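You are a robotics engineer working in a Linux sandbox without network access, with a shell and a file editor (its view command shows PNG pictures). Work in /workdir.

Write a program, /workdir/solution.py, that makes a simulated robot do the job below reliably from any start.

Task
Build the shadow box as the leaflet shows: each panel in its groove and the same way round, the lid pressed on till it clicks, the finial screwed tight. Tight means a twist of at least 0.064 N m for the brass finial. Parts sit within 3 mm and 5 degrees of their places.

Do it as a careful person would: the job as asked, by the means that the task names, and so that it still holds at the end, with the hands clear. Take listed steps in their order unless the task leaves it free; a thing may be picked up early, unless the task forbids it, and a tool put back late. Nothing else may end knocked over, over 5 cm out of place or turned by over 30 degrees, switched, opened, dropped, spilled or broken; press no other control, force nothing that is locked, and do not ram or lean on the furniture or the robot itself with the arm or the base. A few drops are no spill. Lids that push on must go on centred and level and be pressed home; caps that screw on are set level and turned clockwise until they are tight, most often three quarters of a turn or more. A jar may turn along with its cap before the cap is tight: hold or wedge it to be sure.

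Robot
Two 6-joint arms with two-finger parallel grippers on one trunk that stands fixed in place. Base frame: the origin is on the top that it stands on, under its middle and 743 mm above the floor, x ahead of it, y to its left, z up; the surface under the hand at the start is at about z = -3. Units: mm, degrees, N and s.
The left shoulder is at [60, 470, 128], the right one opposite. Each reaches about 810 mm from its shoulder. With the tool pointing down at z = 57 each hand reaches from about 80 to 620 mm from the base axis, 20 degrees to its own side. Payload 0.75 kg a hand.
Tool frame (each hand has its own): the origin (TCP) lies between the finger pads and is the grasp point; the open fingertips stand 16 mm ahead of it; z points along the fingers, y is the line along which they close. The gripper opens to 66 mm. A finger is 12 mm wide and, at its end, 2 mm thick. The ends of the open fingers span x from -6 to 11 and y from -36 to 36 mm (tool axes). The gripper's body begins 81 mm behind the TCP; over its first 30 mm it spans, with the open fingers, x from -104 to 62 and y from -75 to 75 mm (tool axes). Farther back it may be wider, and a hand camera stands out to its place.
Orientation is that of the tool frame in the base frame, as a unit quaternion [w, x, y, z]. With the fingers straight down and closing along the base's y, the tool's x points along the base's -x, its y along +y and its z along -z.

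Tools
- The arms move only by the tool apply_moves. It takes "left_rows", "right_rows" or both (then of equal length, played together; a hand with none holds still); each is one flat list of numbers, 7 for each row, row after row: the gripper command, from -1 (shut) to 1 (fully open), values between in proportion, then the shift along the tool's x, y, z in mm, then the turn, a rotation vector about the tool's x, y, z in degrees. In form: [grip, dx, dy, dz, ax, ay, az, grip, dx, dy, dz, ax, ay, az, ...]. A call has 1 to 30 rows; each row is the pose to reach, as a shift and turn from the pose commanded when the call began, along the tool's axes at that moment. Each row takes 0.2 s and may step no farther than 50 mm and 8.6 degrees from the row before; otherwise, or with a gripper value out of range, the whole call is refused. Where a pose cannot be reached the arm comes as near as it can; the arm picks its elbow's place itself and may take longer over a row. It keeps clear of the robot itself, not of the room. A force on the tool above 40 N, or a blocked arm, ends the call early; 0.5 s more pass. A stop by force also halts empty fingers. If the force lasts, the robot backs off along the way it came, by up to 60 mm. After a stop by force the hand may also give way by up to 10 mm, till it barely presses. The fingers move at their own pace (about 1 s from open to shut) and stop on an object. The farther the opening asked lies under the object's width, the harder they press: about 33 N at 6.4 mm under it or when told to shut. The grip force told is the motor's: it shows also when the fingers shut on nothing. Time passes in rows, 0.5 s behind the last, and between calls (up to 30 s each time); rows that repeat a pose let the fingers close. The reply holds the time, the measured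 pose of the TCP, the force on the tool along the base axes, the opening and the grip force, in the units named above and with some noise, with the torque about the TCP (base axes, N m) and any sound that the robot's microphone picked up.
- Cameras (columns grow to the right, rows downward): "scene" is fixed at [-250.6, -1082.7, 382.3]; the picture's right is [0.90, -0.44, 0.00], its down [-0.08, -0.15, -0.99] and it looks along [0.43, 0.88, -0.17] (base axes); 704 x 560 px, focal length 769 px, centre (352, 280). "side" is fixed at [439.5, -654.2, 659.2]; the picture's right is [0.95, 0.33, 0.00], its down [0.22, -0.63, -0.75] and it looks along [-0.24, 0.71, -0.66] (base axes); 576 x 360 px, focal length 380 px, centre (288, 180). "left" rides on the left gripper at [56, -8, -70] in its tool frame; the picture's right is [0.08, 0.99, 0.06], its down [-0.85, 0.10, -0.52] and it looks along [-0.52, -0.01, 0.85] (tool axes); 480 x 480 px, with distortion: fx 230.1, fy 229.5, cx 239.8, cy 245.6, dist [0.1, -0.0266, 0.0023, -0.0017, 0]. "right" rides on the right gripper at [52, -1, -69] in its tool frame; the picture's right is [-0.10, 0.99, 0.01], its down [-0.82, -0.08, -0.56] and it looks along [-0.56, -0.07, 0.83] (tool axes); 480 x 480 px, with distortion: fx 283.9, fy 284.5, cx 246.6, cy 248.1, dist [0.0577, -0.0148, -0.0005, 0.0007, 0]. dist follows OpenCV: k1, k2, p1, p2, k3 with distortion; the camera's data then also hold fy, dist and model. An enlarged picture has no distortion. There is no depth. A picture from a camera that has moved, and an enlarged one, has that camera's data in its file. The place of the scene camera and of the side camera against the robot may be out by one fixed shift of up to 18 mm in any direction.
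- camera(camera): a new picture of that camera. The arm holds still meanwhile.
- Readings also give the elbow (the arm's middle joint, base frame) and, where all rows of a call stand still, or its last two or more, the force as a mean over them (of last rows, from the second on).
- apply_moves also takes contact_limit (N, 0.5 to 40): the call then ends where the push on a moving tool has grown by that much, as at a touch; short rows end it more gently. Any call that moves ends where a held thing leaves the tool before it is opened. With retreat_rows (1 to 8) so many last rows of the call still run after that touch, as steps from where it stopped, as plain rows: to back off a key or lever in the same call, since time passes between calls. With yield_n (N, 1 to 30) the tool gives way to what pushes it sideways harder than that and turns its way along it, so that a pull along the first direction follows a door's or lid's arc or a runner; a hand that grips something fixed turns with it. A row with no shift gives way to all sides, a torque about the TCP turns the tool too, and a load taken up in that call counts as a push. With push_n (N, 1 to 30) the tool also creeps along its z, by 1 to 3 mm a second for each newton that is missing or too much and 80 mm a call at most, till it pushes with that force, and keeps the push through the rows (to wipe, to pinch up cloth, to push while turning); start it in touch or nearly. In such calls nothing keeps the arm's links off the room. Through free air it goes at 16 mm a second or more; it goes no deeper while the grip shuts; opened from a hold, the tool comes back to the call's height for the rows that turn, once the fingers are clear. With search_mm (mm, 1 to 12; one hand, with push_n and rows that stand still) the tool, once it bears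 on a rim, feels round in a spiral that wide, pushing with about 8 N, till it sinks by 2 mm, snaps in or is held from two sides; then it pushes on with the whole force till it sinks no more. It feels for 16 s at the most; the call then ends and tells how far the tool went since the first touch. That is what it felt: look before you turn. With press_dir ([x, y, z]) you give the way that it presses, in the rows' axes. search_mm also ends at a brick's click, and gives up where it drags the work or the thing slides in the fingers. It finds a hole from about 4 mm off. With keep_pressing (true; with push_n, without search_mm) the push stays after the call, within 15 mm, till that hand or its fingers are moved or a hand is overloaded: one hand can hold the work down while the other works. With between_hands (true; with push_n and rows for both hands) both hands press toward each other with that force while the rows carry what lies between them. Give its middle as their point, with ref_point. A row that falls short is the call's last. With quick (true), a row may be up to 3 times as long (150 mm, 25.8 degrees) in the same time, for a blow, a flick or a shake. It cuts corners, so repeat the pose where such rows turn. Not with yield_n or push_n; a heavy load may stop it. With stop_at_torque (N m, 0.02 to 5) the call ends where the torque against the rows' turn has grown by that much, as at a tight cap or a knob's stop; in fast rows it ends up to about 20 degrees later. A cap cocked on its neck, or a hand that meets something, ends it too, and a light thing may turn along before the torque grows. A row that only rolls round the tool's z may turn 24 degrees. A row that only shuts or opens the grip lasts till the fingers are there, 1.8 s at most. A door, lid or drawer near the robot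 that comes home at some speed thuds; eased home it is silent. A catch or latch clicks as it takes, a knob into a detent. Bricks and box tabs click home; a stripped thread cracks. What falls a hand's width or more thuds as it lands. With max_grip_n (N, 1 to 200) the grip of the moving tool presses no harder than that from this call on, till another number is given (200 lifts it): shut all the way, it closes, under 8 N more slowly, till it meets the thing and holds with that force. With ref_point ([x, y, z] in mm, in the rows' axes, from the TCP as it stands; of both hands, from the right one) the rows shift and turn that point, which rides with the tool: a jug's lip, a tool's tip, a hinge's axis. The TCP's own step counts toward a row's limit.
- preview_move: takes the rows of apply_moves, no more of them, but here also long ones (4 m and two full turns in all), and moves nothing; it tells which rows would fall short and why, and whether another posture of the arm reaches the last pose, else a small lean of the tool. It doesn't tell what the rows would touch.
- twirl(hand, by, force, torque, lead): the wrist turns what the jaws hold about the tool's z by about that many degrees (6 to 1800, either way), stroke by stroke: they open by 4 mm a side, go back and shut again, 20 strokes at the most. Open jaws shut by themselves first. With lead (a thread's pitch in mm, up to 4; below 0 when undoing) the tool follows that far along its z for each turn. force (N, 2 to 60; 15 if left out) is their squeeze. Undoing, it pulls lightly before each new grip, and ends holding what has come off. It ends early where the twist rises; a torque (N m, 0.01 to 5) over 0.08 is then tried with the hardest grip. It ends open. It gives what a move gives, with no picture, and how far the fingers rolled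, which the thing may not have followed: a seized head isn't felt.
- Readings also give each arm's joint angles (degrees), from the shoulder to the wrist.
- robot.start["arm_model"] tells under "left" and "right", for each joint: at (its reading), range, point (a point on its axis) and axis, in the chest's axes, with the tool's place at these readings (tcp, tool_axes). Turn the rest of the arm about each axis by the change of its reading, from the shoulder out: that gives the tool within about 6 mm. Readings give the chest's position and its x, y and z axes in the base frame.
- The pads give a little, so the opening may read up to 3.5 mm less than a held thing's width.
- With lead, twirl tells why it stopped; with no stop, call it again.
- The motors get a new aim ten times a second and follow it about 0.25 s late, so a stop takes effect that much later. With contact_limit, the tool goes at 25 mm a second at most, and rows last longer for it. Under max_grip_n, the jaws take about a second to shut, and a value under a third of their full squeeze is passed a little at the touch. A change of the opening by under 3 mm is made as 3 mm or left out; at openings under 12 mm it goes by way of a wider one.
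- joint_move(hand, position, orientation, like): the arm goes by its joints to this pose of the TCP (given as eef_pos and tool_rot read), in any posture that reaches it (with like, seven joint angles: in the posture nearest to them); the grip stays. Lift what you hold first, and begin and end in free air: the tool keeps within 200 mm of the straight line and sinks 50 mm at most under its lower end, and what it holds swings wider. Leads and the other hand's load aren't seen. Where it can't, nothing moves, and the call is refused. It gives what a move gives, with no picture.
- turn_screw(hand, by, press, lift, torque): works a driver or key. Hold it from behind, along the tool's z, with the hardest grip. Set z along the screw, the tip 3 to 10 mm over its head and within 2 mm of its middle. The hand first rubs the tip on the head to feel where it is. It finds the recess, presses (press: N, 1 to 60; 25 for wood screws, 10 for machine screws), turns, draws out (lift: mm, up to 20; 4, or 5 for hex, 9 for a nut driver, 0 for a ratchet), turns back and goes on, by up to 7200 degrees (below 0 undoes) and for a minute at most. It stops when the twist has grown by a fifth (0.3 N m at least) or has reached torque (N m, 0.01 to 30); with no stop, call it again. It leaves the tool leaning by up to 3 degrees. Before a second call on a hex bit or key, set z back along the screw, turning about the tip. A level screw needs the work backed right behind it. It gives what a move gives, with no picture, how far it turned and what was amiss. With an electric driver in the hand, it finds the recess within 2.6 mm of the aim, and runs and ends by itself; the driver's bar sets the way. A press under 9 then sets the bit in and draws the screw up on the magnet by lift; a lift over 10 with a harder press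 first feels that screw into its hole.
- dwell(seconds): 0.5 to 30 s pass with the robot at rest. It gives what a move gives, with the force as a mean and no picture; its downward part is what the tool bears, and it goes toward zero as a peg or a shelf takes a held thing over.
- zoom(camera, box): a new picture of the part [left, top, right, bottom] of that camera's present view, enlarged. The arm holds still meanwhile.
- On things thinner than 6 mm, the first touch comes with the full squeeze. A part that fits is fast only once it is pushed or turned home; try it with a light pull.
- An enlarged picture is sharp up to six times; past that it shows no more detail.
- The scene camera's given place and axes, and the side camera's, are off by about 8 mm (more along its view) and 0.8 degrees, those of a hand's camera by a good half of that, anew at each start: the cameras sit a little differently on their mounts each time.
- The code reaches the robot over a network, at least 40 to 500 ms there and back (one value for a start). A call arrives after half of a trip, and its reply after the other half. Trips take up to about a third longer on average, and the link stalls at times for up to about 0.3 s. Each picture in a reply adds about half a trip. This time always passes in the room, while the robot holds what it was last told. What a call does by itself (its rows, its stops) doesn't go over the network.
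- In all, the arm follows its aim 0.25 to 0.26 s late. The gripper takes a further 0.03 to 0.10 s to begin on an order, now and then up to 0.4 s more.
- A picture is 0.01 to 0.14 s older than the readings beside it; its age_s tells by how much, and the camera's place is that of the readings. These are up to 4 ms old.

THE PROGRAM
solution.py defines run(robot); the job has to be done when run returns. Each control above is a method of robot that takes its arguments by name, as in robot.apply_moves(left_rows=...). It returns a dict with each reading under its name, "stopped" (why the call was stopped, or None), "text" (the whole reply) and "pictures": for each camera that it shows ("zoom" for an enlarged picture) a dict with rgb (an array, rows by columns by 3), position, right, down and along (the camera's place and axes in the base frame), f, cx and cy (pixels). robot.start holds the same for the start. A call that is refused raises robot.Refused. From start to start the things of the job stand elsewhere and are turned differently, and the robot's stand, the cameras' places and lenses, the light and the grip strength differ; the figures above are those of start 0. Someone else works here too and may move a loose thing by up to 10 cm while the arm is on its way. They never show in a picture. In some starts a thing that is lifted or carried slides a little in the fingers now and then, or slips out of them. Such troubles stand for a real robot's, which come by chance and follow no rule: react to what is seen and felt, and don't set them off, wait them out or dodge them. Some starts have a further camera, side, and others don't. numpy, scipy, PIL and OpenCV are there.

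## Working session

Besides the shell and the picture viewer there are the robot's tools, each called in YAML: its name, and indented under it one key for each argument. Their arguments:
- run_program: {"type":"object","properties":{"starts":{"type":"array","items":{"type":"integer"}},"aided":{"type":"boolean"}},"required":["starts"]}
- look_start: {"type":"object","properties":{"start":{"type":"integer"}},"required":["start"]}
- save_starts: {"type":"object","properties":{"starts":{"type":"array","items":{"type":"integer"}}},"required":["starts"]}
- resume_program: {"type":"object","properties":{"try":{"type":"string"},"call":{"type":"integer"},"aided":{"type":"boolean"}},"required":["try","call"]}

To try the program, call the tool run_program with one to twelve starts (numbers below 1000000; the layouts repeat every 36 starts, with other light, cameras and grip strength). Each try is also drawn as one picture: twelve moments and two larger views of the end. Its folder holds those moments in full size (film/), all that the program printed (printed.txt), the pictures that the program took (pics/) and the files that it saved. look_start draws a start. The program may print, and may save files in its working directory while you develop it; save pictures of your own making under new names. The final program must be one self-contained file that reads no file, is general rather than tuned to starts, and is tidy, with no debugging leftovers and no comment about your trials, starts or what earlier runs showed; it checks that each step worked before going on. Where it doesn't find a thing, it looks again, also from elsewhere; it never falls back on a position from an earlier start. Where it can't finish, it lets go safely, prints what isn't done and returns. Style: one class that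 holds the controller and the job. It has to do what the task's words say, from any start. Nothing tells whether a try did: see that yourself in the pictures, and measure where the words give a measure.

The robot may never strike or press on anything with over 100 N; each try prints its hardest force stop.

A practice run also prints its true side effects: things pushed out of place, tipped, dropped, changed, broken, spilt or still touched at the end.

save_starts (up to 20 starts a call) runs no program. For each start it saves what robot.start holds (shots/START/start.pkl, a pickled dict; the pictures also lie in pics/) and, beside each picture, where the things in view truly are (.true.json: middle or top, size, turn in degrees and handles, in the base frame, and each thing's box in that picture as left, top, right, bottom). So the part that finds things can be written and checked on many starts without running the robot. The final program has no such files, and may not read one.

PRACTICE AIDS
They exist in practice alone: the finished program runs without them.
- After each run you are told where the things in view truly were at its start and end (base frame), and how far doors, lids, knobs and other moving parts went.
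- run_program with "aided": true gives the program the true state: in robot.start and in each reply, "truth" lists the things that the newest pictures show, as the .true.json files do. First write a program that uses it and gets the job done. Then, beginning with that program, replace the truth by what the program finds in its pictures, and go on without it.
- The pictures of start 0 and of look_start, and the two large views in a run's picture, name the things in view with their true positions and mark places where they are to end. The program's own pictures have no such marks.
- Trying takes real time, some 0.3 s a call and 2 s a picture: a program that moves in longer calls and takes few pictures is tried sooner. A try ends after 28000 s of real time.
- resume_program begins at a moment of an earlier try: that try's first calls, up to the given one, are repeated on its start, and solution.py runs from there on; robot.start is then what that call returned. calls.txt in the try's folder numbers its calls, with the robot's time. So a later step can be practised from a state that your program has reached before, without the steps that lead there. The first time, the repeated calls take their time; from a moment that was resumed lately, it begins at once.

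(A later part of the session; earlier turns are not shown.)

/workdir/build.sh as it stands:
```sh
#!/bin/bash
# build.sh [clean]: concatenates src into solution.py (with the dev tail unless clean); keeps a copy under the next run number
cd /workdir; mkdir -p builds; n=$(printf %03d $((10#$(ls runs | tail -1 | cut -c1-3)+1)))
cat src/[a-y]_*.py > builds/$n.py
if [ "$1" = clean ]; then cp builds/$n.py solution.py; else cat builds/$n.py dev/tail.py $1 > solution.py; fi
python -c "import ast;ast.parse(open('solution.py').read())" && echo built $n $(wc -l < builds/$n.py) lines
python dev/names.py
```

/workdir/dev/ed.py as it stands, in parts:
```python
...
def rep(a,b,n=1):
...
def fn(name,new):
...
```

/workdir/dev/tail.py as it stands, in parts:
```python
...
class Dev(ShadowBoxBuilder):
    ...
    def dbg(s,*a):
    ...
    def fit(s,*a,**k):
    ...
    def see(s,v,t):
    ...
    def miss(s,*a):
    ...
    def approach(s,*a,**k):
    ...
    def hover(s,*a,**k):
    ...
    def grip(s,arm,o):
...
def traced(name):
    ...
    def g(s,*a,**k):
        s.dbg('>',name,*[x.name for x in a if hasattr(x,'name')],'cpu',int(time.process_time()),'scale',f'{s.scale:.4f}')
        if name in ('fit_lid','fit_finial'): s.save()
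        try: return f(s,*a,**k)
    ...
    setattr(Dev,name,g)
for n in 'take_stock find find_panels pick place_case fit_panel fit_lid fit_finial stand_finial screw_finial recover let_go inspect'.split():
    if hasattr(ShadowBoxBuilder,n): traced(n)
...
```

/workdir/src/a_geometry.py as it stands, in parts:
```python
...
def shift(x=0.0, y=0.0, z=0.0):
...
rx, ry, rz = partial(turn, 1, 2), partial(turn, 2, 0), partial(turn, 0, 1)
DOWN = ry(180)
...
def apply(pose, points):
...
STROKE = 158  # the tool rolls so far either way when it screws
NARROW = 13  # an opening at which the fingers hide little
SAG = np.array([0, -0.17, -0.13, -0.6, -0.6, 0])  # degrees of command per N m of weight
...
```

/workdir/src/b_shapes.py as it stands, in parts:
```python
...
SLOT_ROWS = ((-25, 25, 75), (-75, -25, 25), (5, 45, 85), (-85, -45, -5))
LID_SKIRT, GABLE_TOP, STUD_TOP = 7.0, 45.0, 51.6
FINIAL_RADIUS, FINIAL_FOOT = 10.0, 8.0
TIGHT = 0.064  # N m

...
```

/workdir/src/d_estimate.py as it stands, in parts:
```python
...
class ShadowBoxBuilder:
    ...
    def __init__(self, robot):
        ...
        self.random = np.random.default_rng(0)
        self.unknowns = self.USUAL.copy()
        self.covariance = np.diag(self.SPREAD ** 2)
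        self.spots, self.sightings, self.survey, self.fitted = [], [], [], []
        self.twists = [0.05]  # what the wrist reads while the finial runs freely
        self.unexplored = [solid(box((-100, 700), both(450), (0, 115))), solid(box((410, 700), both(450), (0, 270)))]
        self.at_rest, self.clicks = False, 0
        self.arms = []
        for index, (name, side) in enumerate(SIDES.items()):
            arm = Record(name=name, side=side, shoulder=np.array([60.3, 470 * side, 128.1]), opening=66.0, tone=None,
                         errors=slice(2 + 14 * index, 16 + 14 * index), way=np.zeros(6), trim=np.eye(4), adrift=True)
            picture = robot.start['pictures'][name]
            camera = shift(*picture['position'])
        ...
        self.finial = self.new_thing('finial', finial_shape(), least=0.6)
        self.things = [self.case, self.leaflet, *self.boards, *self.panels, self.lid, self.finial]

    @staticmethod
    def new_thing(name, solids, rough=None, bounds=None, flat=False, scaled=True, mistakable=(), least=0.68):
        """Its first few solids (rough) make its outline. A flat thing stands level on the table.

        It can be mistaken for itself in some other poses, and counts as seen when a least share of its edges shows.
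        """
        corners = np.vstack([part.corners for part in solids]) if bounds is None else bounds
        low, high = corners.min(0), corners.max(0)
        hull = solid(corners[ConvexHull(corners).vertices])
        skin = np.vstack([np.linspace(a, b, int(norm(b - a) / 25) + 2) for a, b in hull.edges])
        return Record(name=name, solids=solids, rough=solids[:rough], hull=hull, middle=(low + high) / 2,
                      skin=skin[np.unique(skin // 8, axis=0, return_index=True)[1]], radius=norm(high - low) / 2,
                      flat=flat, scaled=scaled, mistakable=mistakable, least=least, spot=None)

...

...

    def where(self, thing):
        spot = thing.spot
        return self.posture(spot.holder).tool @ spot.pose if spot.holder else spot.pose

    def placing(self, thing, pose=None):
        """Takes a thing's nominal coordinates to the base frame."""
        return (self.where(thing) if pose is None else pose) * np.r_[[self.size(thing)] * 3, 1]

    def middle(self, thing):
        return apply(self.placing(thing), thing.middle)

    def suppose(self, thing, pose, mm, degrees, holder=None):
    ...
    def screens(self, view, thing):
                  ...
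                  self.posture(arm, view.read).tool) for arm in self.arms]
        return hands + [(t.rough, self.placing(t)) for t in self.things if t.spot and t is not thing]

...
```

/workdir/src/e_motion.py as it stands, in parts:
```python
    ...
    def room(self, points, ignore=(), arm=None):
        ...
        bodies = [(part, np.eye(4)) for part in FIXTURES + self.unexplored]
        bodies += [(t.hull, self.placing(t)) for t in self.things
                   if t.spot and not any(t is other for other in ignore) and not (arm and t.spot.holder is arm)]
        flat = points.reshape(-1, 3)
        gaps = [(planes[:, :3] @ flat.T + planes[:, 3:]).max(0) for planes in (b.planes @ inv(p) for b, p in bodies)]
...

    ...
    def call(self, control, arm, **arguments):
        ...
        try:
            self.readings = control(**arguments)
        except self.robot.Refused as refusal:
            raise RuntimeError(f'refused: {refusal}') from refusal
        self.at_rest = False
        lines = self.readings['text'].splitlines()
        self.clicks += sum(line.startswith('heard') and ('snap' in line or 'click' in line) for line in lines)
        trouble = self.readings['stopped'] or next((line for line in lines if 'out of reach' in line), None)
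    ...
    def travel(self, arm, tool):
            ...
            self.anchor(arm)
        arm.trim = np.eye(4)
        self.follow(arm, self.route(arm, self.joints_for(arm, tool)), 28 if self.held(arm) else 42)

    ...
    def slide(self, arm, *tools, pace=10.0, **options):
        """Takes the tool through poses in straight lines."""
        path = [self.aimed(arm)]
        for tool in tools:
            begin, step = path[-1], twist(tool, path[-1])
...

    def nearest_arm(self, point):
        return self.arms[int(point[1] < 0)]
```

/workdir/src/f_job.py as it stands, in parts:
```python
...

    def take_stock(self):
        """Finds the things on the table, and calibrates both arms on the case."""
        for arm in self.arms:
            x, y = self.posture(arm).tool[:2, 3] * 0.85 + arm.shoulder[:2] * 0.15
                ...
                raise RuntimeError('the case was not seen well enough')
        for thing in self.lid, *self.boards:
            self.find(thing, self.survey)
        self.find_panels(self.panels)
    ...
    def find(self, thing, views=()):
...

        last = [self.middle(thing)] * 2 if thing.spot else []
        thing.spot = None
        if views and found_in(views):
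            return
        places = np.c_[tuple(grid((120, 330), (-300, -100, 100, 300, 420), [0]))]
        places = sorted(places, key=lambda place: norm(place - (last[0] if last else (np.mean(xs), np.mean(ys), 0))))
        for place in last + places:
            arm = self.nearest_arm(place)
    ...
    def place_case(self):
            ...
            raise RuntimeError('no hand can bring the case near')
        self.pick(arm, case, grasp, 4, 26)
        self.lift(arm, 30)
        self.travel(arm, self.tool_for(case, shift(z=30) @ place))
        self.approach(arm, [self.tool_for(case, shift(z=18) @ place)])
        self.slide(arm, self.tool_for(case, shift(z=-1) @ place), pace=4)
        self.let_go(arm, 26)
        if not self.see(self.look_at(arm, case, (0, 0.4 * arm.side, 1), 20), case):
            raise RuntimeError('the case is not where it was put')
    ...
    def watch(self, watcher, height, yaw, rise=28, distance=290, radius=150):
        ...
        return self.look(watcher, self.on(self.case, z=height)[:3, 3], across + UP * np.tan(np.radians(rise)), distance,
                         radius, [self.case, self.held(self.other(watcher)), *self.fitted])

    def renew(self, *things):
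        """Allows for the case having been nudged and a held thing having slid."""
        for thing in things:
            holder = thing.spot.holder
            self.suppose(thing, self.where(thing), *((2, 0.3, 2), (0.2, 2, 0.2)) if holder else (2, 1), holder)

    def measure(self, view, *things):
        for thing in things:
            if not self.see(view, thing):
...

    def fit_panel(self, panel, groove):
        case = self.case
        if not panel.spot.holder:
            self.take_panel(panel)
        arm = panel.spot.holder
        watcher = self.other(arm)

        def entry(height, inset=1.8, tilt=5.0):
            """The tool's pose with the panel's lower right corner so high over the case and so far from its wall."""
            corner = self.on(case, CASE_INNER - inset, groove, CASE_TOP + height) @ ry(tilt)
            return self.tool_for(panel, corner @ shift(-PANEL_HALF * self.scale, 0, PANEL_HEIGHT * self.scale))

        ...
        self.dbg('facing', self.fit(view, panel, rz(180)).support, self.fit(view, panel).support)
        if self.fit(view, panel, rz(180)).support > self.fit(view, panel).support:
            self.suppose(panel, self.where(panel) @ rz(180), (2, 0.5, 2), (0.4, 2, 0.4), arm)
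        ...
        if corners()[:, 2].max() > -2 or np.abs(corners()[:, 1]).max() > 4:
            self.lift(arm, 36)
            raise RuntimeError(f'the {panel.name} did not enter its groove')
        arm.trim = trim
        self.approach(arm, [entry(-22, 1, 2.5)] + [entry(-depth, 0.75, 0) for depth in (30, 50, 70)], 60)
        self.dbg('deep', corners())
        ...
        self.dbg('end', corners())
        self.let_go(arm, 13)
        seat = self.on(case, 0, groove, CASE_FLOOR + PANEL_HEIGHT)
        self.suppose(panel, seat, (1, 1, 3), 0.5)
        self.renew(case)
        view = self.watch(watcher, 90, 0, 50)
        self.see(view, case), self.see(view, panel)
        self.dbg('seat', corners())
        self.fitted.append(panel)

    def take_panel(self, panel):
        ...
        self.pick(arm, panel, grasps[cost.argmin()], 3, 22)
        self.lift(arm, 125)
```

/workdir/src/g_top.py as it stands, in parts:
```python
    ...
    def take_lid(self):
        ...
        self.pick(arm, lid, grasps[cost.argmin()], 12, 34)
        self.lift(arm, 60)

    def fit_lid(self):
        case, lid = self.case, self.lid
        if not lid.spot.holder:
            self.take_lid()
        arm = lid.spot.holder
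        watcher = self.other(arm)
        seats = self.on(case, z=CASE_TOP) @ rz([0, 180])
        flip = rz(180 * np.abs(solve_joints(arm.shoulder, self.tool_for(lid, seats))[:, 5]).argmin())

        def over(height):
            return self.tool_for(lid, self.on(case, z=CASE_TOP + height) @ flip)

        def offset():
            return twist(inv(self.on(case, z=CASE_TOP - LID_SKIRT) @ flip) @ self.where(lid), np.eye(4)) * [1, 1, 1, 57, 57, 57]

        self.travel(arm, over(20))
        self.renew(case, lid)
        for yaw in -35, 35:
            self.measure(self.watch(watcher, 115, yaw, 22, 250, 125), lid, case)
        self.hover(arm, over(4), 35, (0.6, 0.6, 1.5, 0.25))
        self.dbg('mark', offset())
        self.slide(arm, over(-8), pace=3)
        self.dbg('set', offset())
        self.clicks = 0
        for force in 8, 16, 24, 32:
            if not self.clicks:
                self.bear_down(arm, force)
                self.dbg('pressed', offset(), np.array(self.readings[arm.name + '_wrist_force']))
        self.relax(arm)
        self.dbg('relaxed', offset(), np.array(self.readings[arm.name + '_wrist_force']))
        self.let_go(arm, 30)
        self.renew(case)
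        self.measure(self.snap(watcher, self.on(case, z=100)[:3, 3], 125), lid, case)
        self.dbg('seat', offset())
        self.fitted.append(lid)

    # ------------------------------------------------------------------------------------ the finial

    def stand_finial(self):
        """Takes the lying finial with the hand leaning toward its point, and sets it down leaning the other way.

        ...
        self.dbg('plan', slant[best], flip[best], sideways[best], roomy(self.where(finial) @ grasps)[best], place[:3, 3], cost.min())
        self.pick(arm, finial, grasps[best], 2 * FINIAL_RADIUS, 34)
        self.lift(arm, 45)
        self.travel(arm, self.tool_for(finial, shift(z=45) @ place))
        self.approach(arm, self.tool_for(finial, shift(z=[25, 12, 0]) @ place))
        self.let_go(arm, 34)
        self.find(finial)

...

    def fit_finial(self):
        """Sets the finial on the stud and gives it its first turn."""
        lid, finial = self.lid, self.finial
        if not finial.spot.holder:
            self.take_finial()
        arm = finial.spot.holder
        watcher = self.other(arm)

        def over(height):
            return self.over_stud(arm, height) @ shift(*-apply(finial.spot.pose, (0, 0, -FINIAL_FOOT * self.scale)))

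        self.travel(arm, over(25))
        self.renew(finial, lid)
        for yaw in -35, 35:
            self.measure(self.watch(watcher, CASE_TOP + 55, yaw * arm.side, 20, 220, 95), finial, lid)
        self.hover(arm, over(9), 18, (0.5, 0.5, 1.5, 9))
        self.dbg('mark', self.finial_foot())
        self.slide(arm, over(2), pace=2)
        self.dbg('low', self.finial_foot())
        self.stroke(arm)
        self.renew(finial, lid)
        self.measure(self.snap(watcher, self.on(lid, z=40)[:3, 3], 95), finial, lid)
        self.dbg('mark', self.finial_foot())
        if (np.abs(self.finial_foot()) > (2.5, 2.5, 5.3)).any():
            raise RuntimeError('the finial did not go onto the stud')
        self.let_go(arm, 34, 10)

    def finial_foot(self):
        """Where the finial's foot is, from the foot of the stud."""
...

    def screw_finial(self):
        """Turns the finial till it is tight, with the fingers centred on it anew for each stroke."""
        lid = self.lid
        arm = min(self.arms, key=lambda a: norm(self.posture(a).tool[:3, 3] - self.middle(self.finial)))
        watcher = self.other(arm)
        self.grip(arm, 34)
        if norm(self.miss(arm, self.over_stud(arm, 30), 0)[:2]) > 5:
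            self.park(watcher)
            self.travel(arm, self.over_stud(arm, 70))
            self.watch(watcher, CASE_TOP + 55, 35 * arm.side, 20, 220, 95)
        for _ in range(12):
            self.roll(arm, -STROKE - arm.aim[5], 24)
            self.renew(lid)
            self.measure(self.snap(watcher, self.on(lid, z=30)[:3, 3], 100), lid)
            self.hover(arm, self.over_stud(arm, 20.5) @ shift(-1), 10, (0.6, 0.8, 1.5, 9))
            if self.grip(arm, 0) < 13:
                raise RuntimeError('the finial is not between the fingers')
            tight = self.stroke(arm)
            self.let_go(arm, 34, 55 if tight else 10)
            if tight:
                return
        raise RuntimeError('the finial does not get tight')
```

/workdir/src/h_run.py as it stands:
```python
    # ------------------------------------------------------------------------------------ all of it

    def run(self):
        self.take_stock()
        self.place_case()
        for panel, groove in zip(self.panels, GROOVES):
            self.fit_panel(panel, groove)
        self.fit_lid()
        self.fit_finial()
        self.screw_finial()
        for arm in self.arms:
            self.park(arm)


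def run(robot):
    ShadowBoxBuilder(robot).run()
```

```bash
cd /workdir && cat > /tmp/e.py <<'EOF'
from ed import *
rep('''        self.unknowns = self.USUAL.copy()
        self.covariance = np.diag(self.SPREAD ** 2)
        self.spots, self.sightings, self.survey, self.fitted = [], [], [], []
        self.twists = [0.05]  # what the wrist reads while the finial runs freely
        self.unexplored = [solid(box((-100, 700), both(450), (0, 115))), solid(box((410, 700), both(450), (0, 270)))]
        self.at_rest, self.clicks = False, 0
''','''        self.at_rest, self.clicks, self.attempt = False, 0, 0
        self.twists = [0.05]  # what the wrist reads while the finial runs freely
''')
rep("way=np.zeros(6), trim=np.eye(4), adrift=True)","way=np.zeros(6), trim=np.eye(4),\n                         adrift=True, at_work=False)")
rep('''self.lid, self.finial]

''','''self.lid, self.finial]
        self.forget()

    def forget(self):
        """Begins all estimates anew."""
        self.unknowns, self.covariance = self.USUAL.copy(), np.diag(self.SPREAD ** 2)
        self.spots, self.sightings, self.survey = [], [], []
        self.unexplored = [solid(box((-100, 700), both(450), (0, 115))), solid(box((410, 700), both(450), (0, 270)))]
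        for thing in self.things:
            thing.spot = None

''')
rep('''        It can be mistaken for itself in some other poses, and counts as seen when a least share of its edges shows.
''','''        It can be mistaken for itself in some other poses, and counts as seen when a least share of its edges shows.
        Its spot is the estimate of its pose; once it is built in, it has a seat in the case's frame.
''')
rep("least=least, spot=None)","least=least, spot=None, seat=None)")
fn('where','''
    def where(self, thing):
        spot = thing.spot
        if not spot:
            return self.on(self.case, *thing.seat)
        return self.posture(spot.holder).tool @ spot.pose if spot.holder else spot.pose

    def known(self, but=()):
        """The things whose places are known."""
        return [t for t in self.things if (t.spot or t.seat and self.case.spot) and not any(t is other for other in but)]
''')
rep("for t in self.things if t.spot and t is not thing]","for t in self.known([thing])]")
rep('''        bodies += [(t.hull, self.placing(t)) for t in self.things
                   if t.spot and not any(t is other for other in ignore) and not (arm and t.spot.holder is arm)]
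''','''        bodies += [(t.hull, self.placing(t)) for t in self.known([*ignore, arm and self.held(arm)])]
''')
fn('held','''
    @staticmethod
    def holder(thing):
        return thing.spot and thing.spot.holder

    def held(self, arm):
        return next((thing for thing in self.things if self.holder(thing) is arm), None)
''')
rep("        arm.trim = np.eye(4)\n        self.follow(arm, self.route","        arm.trim, arm.at_work = np.eye(4), False\n        self.follow(arm, self.route")
rep("        path = [self.aimed(arm)]\n","        path, arm.at_work = [self.aimed(arm)], True\n")
fn('nearest_arm','''
    def nearest_arm(self, point):
        """The arm on that side of the table, unless it holds something."""
        arm = self.arms[int(point[1] < 0)]
        return self.other(arm) if self.held(arm) else arm
''')
rep('''    def take_stock(self):
        """Finds the things on the table, and calibrates both arms on the case."""
''','''    def calibrate(self):
        """Surveys the table, finds the case and the leaflet, and calibrates both arms on the case."""
        self.forget()
''')
rep('''        for thing in self.lid, *self.boards:
''','''
    def find_parts(self):
        for thing in self.lid, *self.boards:
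''')
rep("        last = [self.middle(thing)] * 2 if thing.spot else []\n        thing.spot = None\n","        if thing.spot:\n            thing.last, thing.spot = [np.r_[self.middle(thing)[:2], 30]] * 2, None\n")
rep("(last[0] if last else (np.mean(xs), np.mean(ys), 0))))\n        for place in last + places:","(thing.last + [(np.mean(xs), np.mean(ys), 0)])[0]))\n        for place in thing.last + places:")
rep("spot=None, seat=None)","spot=None, seat=None, last=[])")
fn('pick','''
    def pick(self, arm, thing, grasp, width, opening, rise):
        """Grips a thing where it is width thick, and lifts it by rise. grasp is the tool's pose in the thing's frame."""
        self.park(self.other(arm))
        self.travel(arm, self.where(thing) @ grasp @ shift(z=-80))
        self.grip(arm, max(opening, 50))
        self.check_again(arm, thing)
        self.grip(arm, opening)
        self.approach(arm, self.where(thing) @ grasp @ shift(z=[-30, -18, -8, 0]), 10)
        if not max(width * self.scale - 3.6, EMPTY) < self.grip(arm, 0) < width * self.scale + 2:
            raise RuntimeError(f'the {thing.name} is not between the fingers')
        tool = self.posture(arm).tool
        pose = tool @ nudge(inv(grasp), twist(inv(tool) @ self.where(thing), inv(grasp)) * [1, 0, 1, 0, 1, 0])
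        thing.taken = Record(pose=self.where(thing), opening=opening, rise=rise)
        self.suppose(thing, pose, (2, 0.5, 2), (0.4, 2, 0.4), arm)
        self.lift(arm, rise)

    def set_down(self, arm, place):
        thing = self.held(arm)
        self.travel(arm, self.tool_for(thing, shift(z=thing.taken.rise) @ place))
        self.approach(arm, self.tool_for(thing, shift(z=[22, 14]) @ place))
        self.slide(arm, self.tool_for(thing, shift(z=-0.5) @ place), pace=4)
        self.let_go(arm, thing.taken.opening)
''')
rep("NARROW = 13","EMPTY = 0.5  # shut fingers read less than this\nNARROW = 13")
rep('''        self.pick(arm, case, grasp, 4, 26)
        self.lift(arm, 30)
        self.travel(arm, self.tool_for(case, shift(z=30) @ place))
        self.approach(arm, [self.tool_for(case, shift(z=18) @ place)])
        self.slide(arm, self.tool_for(case, shift(z=-1) @ place), pace=4)
        self.let_go(arm, 26)
''','''        self.pick(arm, case, grasp, 4, 26, 30)
        self.set_down(arm, place)
''')
rep("[self.case, self.held(self.other(watcher)), *self.fitted])","[self.case] + [thing for thing in self.things if thing.seat or self.holder(thing)])")
fn('renew','''
    def renew(self, *things):
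        """Allows for things having been nudged or having slid in the fingers, the more so after a failure."""
        for thing in things:
            holder = self.holder(thing)
            mm, degrees = np.array([(2, 0.3, 2), (0.2, 2, 0.2)] if holder else (2, 1)) * min(1 + self.attempt, 3)
            self.suppose(thing, self.where(thing), mm, degrees, holder)
''')
rep('''    def fit_panel(self, panel, groove):
        case = self.case
        if not panel.spot.holder:
            self.take_panel(panel)
        arm = panel.spot.holder
''','''    def fit_panel(self, panel, groove):
        if not panel.seat:
            self.insert_panel(panel, groove)
        self.check_panel(panel)

    def insert_panel(self, panel, groove):
        case = self.case
        if not self.holder(panel):
            self.take_panel(panel)
        arm = self.holder(panel)
''')
rep("if self.fit(view, panel, rz(180)).support > self.fit(view, panel).support:","if len(panel.solids) > 1 and self.fit(view, panel, rz(180)).support > self.fit(view, panel).support:")
rep('''            self.lift(arm, 36)
            raise RuntimeError(f'the {panel.name} did not enter its groove')
''','''            raise RuntimeError(f'the {panel.name} did not enter its groove')
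        panel.seat = 0, groove, CASE_FLOOR + PANEL_HEIGHT
''')
rep('''        self.let_go(arm, 13)
        seat = self.on(case, 0, groove, CASE_FLOOR + PANEL_HEIGHT)
        self.suppose(panel, seat, (1, 1, 3), 0.5)
        self.renew(case)
        view = self.watch(watcher, 90, 0, 50)
        self.see(view, case), self.see(view, panel)
        self.dbg('seat', corners())
        self.fitted.append(panel)
''','''        self.let_go(arm, NARROW)

    def check_panel(self, panel):
        """Looks whether a panel has slid home. If that doesn't show, the fingertips push it down and feel for it."""
        case = self.case
        arm = self.closest_hand(case)
        self.suppose(panel, self.on(case, *panel.seat), (1, 1, 3), 0.5)
        self.renew(case)
        view = self.watch(self.other(arm), 90, 0, 50)
        self.measure(view, case)
        seat = self.on(case, *panel.seat)
        home = self.see(view, panel) and norm(twist(seat, self.where(panel))[:3]) < 2.5
        self.dbg('seat', twist(self.where(panel), seat)[:3])
        if not home:
            self.grip(arm, 0)
            tools = seat @ rz([90, -90]) @ DOWN @ shift(-4, 0, -15)
            tool = tools[np.abs(solve_joints(arm.shoulder, tools)[:, 5]).argmin()]
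            self.park(self.other(arm))
            self.travel(arm, shift(z=100) @ tool)
            self.approach(arm, shift(z=[60, 30, 15, 0]) @ tool, 15)
            self.bear_down(arm, 7)
            proud = self.miss(arm, tool, 15)[2]
            self.dbg('felt', proud)
            self.relax(arm)
            self.lift(arm, 55)
            if abs(proud) > 3.5:
                raise RuntimeError(f'the {panel.name} is not down in its groove')
        panel.spot, panel.rough = None, [panel.hull]

    def closest_hand(self, thing):
        return min(self.arms, key=lambda arm: norm(self.posture(arm).tool[:2, 3] - self.middle(thing)[:2]))
''')
rep("3, 22)\n        self.lift(arm, 125)","3, 22, 125)")
rep("12, 34)\n        self.lift(arm, 60)","12, 34, 60)")
rep('''        self.pick(arm, finial, grasps[best], 2 * FINIAL_RADIUS, 34)
        self.lift(arm, 45)
        self.travel(arm, self.tool_for(finial, shift(z=45) @ place))
        self.approach(arm, self.tool_for(finial, shift(z=[25, 12, 0]) @ place))
        self.let_go(arm, 34)
''','''        self.pick(arm, finial, grasps[best], 2 * FINIAL_RADIUS, 34, 45)
        self.set_down(arm, place)
''')
rep("2 * FINIAL_RADIUS, 34)\n        self.lift(arm, 45)","2 * FINIAL_RADIUS, 34, 45)")
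fn('fit_lid','''
    def fit_lid(self):
        """Sets the lid over the case's rim and presses harder and harder till it clicks."""
        case, lid = self.case, self.lid
        if not self.holder(lid):
            self.take_lid()
        arm = self.holder(lid)
        watcher = self.other(arm)
        seats = self.on(case, z=CASE_TOP) @ rz([0, 180])
        flip = rz(180 * np.abs(solve_joints(arm.shoulder, self.tool_for(lid, seats))[:, 5]).argmin())

        def over(height):
            return self.tool_for(lid, self.on(case, z=LID_SEAT + height) @ flip)

        self.travel(arm, over(27))
        self.renew(case, lid)
        for yaw in -35, 35:
            self.measure(self.watch(watcher, 115, yaw, 22, 250, 125), lid, case)
        self.hover(arm, over(11), 35, (0.6, 0.6, 1.5, 0.25))
        self.clicks = 0
        self.slide(arm, over(-1), pace=3)
        for force in 8, 16, 23, 29, 34:
            self.bear_down(arm, force)
            self.dbg('pressed', self.lid_gap(), np.array(self.readings[arm.name + '_wrist_force']))
            if self.clicks:
                break
            if self.lid_gap() > 5:
                raise RuntimeError('the lid did not go over the rim')
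        else:
            raise RuntimeError('the lid does not click')
        lid.seat = 0, 0, LID_SEAT

    def lid_gap(self):
        """How far the lid's highest corner is over its seat."""
        corners = apply(self.placing(self.lid), box(both(CASE_OUTER), both(CASE_DEPTH), [0]))
        return corners[:, 2].max() - self.on(self.case, z=LID_SEAT)[2, 3]

    def check_lid(self):
        """Lets go of the lid, and looks whether it is down all round."""
        arm = self.closest_hand(self.lid)
        if self.held(arm):
            self.relax(arm)
            self.let_go(arm, 30)
        self.renew(self.case, self.lid)
        self.measure(self.watch(self.other(arm), 100, 35 * arm.side, 22, 250, 125), self.lid, self.case)
        self.dbg('seat', self.lid_gap())
        if self.lid_gap() > 3:
            raise RuntimeError('the lid is not down all round')
''')
rep("LID_SKIRT, GABLE_TOP, STUD_TOP = 7.0, 45.0, 51.6\n","LID_SKIRT, GABLE_TOP, STUD_TOP = 7.0, 45.0, 51.6\nLID_SEAT = CASE_TOP - LID_SKIRT\n")
fn('fit_finial','''
    def fit_finial(self):
        """Sets the finial on the stud."""
        lid, finial = self.lid, self.finial
        if not self.holder(finial):
            self.take_finial()
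        arm = self.holder(finial)
        watcher = self.other(arm)

        def over(height):
            return self.over_stud(arm, height) @ shift(*-apply(finial.spot.pose, (0, 0, -FINIAL_FOOT * self.scale)))

        self.travel(arm, over(25))
        self.renew(finial, lid)
        for yaw in -35, 35:
            self.measure(self.watch(watcher, CASE_TOP + 45, yaw * arm.side, 20, 220, 70), lid, finial)
        self.hover(arm, over(9), 18, (0.5, 0.5, 1.5, 9))
        self.dbg('mark', self.finial_foot())
        self.slide(arm, over(2), pace=2)
        self.bear_down(arm, 6)
        self.dbg('low', self.finial_foot())
        self.renew(finial, lid)
        self.measure(self.snap(watcher, self.on(lid, z=45)[:3, 3], 50), lid, finial)
        self.dbg('mark', self.finial_foot())
        if (np.abs(self.finial_foot()) > (3, 3, 5.4 * self.scale)).any():
            raise RuntimeError('the finial did not go onto the stud')
        finial.seat = 0, 0, LID_SEAT + GABLE_TOP + FINIAL_FOOT
''')
fn('screw_finial','''
    def screw_finial(self):
        """Turns the finial till it is tight, with the fingers centred on it anew for each stroke."""
        lid = self.lid
        arm = self.closest_hand(lid)
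        watcher = self.other(arm)
        if not self.held(arm):
            self.grip(arm, 34)
            self.travel(arm, self.over_stud(arm, 70))
            self.renew(lid)
            for yaw in -35, 35:
                self.measure(self.watch(watcher, CASE_TOP + 45, yaw * arm.side, 20, 220, 100), lid)
        for _ in range(12):
            if not self.held(arm):
                self.roll(arm, -STROKE - arm.aim[5], 24)
                self.renew(lid)
                self.measure(self.snap(watcher, self.on(lid, z=30)[:3, 3], 100), lid)
                self.hover(arm, self.over_stud(arm, 20.5) @ shift(-1), 10, (0.6, 0.8, 1.5, 9))
                if self.grip(arm, 0) < 13:
                    raise RuntimeError('the finial is not between the fingers')
            tight = self.stroke(arm)
            self.let_go(arm, 34, 55 if tight else 10)
            if tight:
                return
        raise RuntimeError('the finial does not get tight')

    def check_finial(self):
        """Looks whether the finial is down on the gable."""
        lid, finial = self.lid, self.finial
        watcher = self.other(self.closest_hand(lid))
        self.renew(lid)
        self.suppose(finial, self.on(lid, z=GABLE_TOP + FINIAL_FOOT), 2, 2)
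        self.measure(self.watch(watcher, CASE_TOP + 45, -35 * watcher.side, 20, 220, 70), lid, finial)
        self.dbg('seat', self.finial_foot())
        if self.finial_foot()[2] > 2.5:
            raise RuntimeError('the finial is not down on the gable')
''')
open('/workdir/src/h_run.py','w').write('''    # ------------------------------------------------------------------------------------ all of it

    def clear_hands(self, keep=()):
        """Takes both hands out of the work and parks them. What they hold goes back, but for the things to keep."""
        for arm in self.arms:
            thing, opening = self.held(arm), self.readings[arm.name + '_opening']
            if arm.at_work:
                self.relax(arm)
            if arm.opening == 0 and (not thing or thing.seat or opening < EMPTY):
                self.let_go(arm, min(opening + NARROW, 66), 0)
            for _ in range(6):
                if arm.at_work and self.clearance(arm, self.posture(arm).q)[0] < 15:
                    self.lift(arm, 25)
        for arm in sorted(self.arms, key=lambda a: bool(self.held(a))):
            thing = self.held(arm)
            if thing and not any(thing is other for other in keep):
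                self.set_down(arm, thing.taken.pose)
            self.park(arm)

    def recover(self, thing):
        """After a failure, clears the hands and finds the case and the thing at hand again."""
        self.clear_hands([*self.panels, self.lid])
        if not thing:
            return
        for part in self.things:
            if part.seat:
                part.spot = None
        if self.case.spot:
            self.renew(self.case)
        arm = self.nearest_arm(self.random.normal(size=2))
        if not (self.case.spot and self.see(self.look_at(arm, self.case, (0, 0.8 * arm.side, 1), 20), self.case)):
            self.find(self.case)
        if thing is self.case or thing.seat or self.holder(thing):
            pass
        elif thing.name in PANELS:
            self.find_panels([panel for panel in self.panels if not panel.seat])
        else:
            self.find(thing)
        for arm in self.arms:
            self.park(arm)

    def achieve(self, task, step, thing):
        """Runs a step till it works, a few times at most. Tells whether it did."""
        for self.attempt in range(6):
            try:
                if self.attempt:
                    self.recover(thing)
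                step()
                return True
            except RuntimeError as trouble:
                print(f'{task}: {trouble}')
        return False

    def run(self):
        steps = [('find the case', self.calibrate, None), ('find the parts', self.find_parts, None),
                 ('bring the case within reach', self.place_case, self.case),
                 *[(f'fit the {panel.name}', partial(self.fit_panel, panel, groove), panel)
                   for panel, groove in zip(self.panels, GROOVES)],
                 ('press the lid on', self.fit_lid, self.lid), ('check the lid', self.check_lid, self.lid),
                 ('set the finial on', self.fit_finial, self.finial),
                 ('screw the finial tight', self.screw_finial, self.finial),
                 ('check the finial', self.check_finial, self.finial)]
        while steps and self.achieve(*steps[0]):
            steps.pop(0)
        self.achieve('clear the hands', self.clear_hands, None)
        print('Not done: ' + ', '.join(step[0] for step in steps) if steps else 'The shadow box is built.')


def run(robot):
    ShadowBoxBuilder(robot).run()
''')
EOF
./py /tmp/e.py; sed -i "s/for n in 'take_stock find/for n in 'calibrate find_parts check_lid check_finial clear_hands find/; s/ recover let_go inspect/ recover/; s/if name in ('fit_lid','fit_finial'): s.save()/if name in ('place_case','fit_panel','fit_lid','fit_finial','recover'): s.save()/" dev/tail.py; ./build.sh; grep -n "^    def \|^def " src/[e-h]*.py | wc -l
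```

```text
built 030 1650 lines
66
```

```bash
cd /workdir && cat > /tmp/e.py <<'EOF'
from ed import *
rep('''        try:
            self.readings = control(**arguments)
        except self.robot.Refused as refusal:
            raise RuntimeError(f'refused: {refusal}') from refusal
        self.at_rest = False
''','''        self.readings, self.at_rest = control(**arguments), False
''')
rep("            except RuntimeError as trouble:\n                print(f'{task}","            except (RuntimeError, np.linalg.LinAlgError, self.robot.Refused) as trouble:\n                print(f'{task}")
EOF
./py /tmp/e.py; ./build.sh
```

```text
built 030 1646 lines
```

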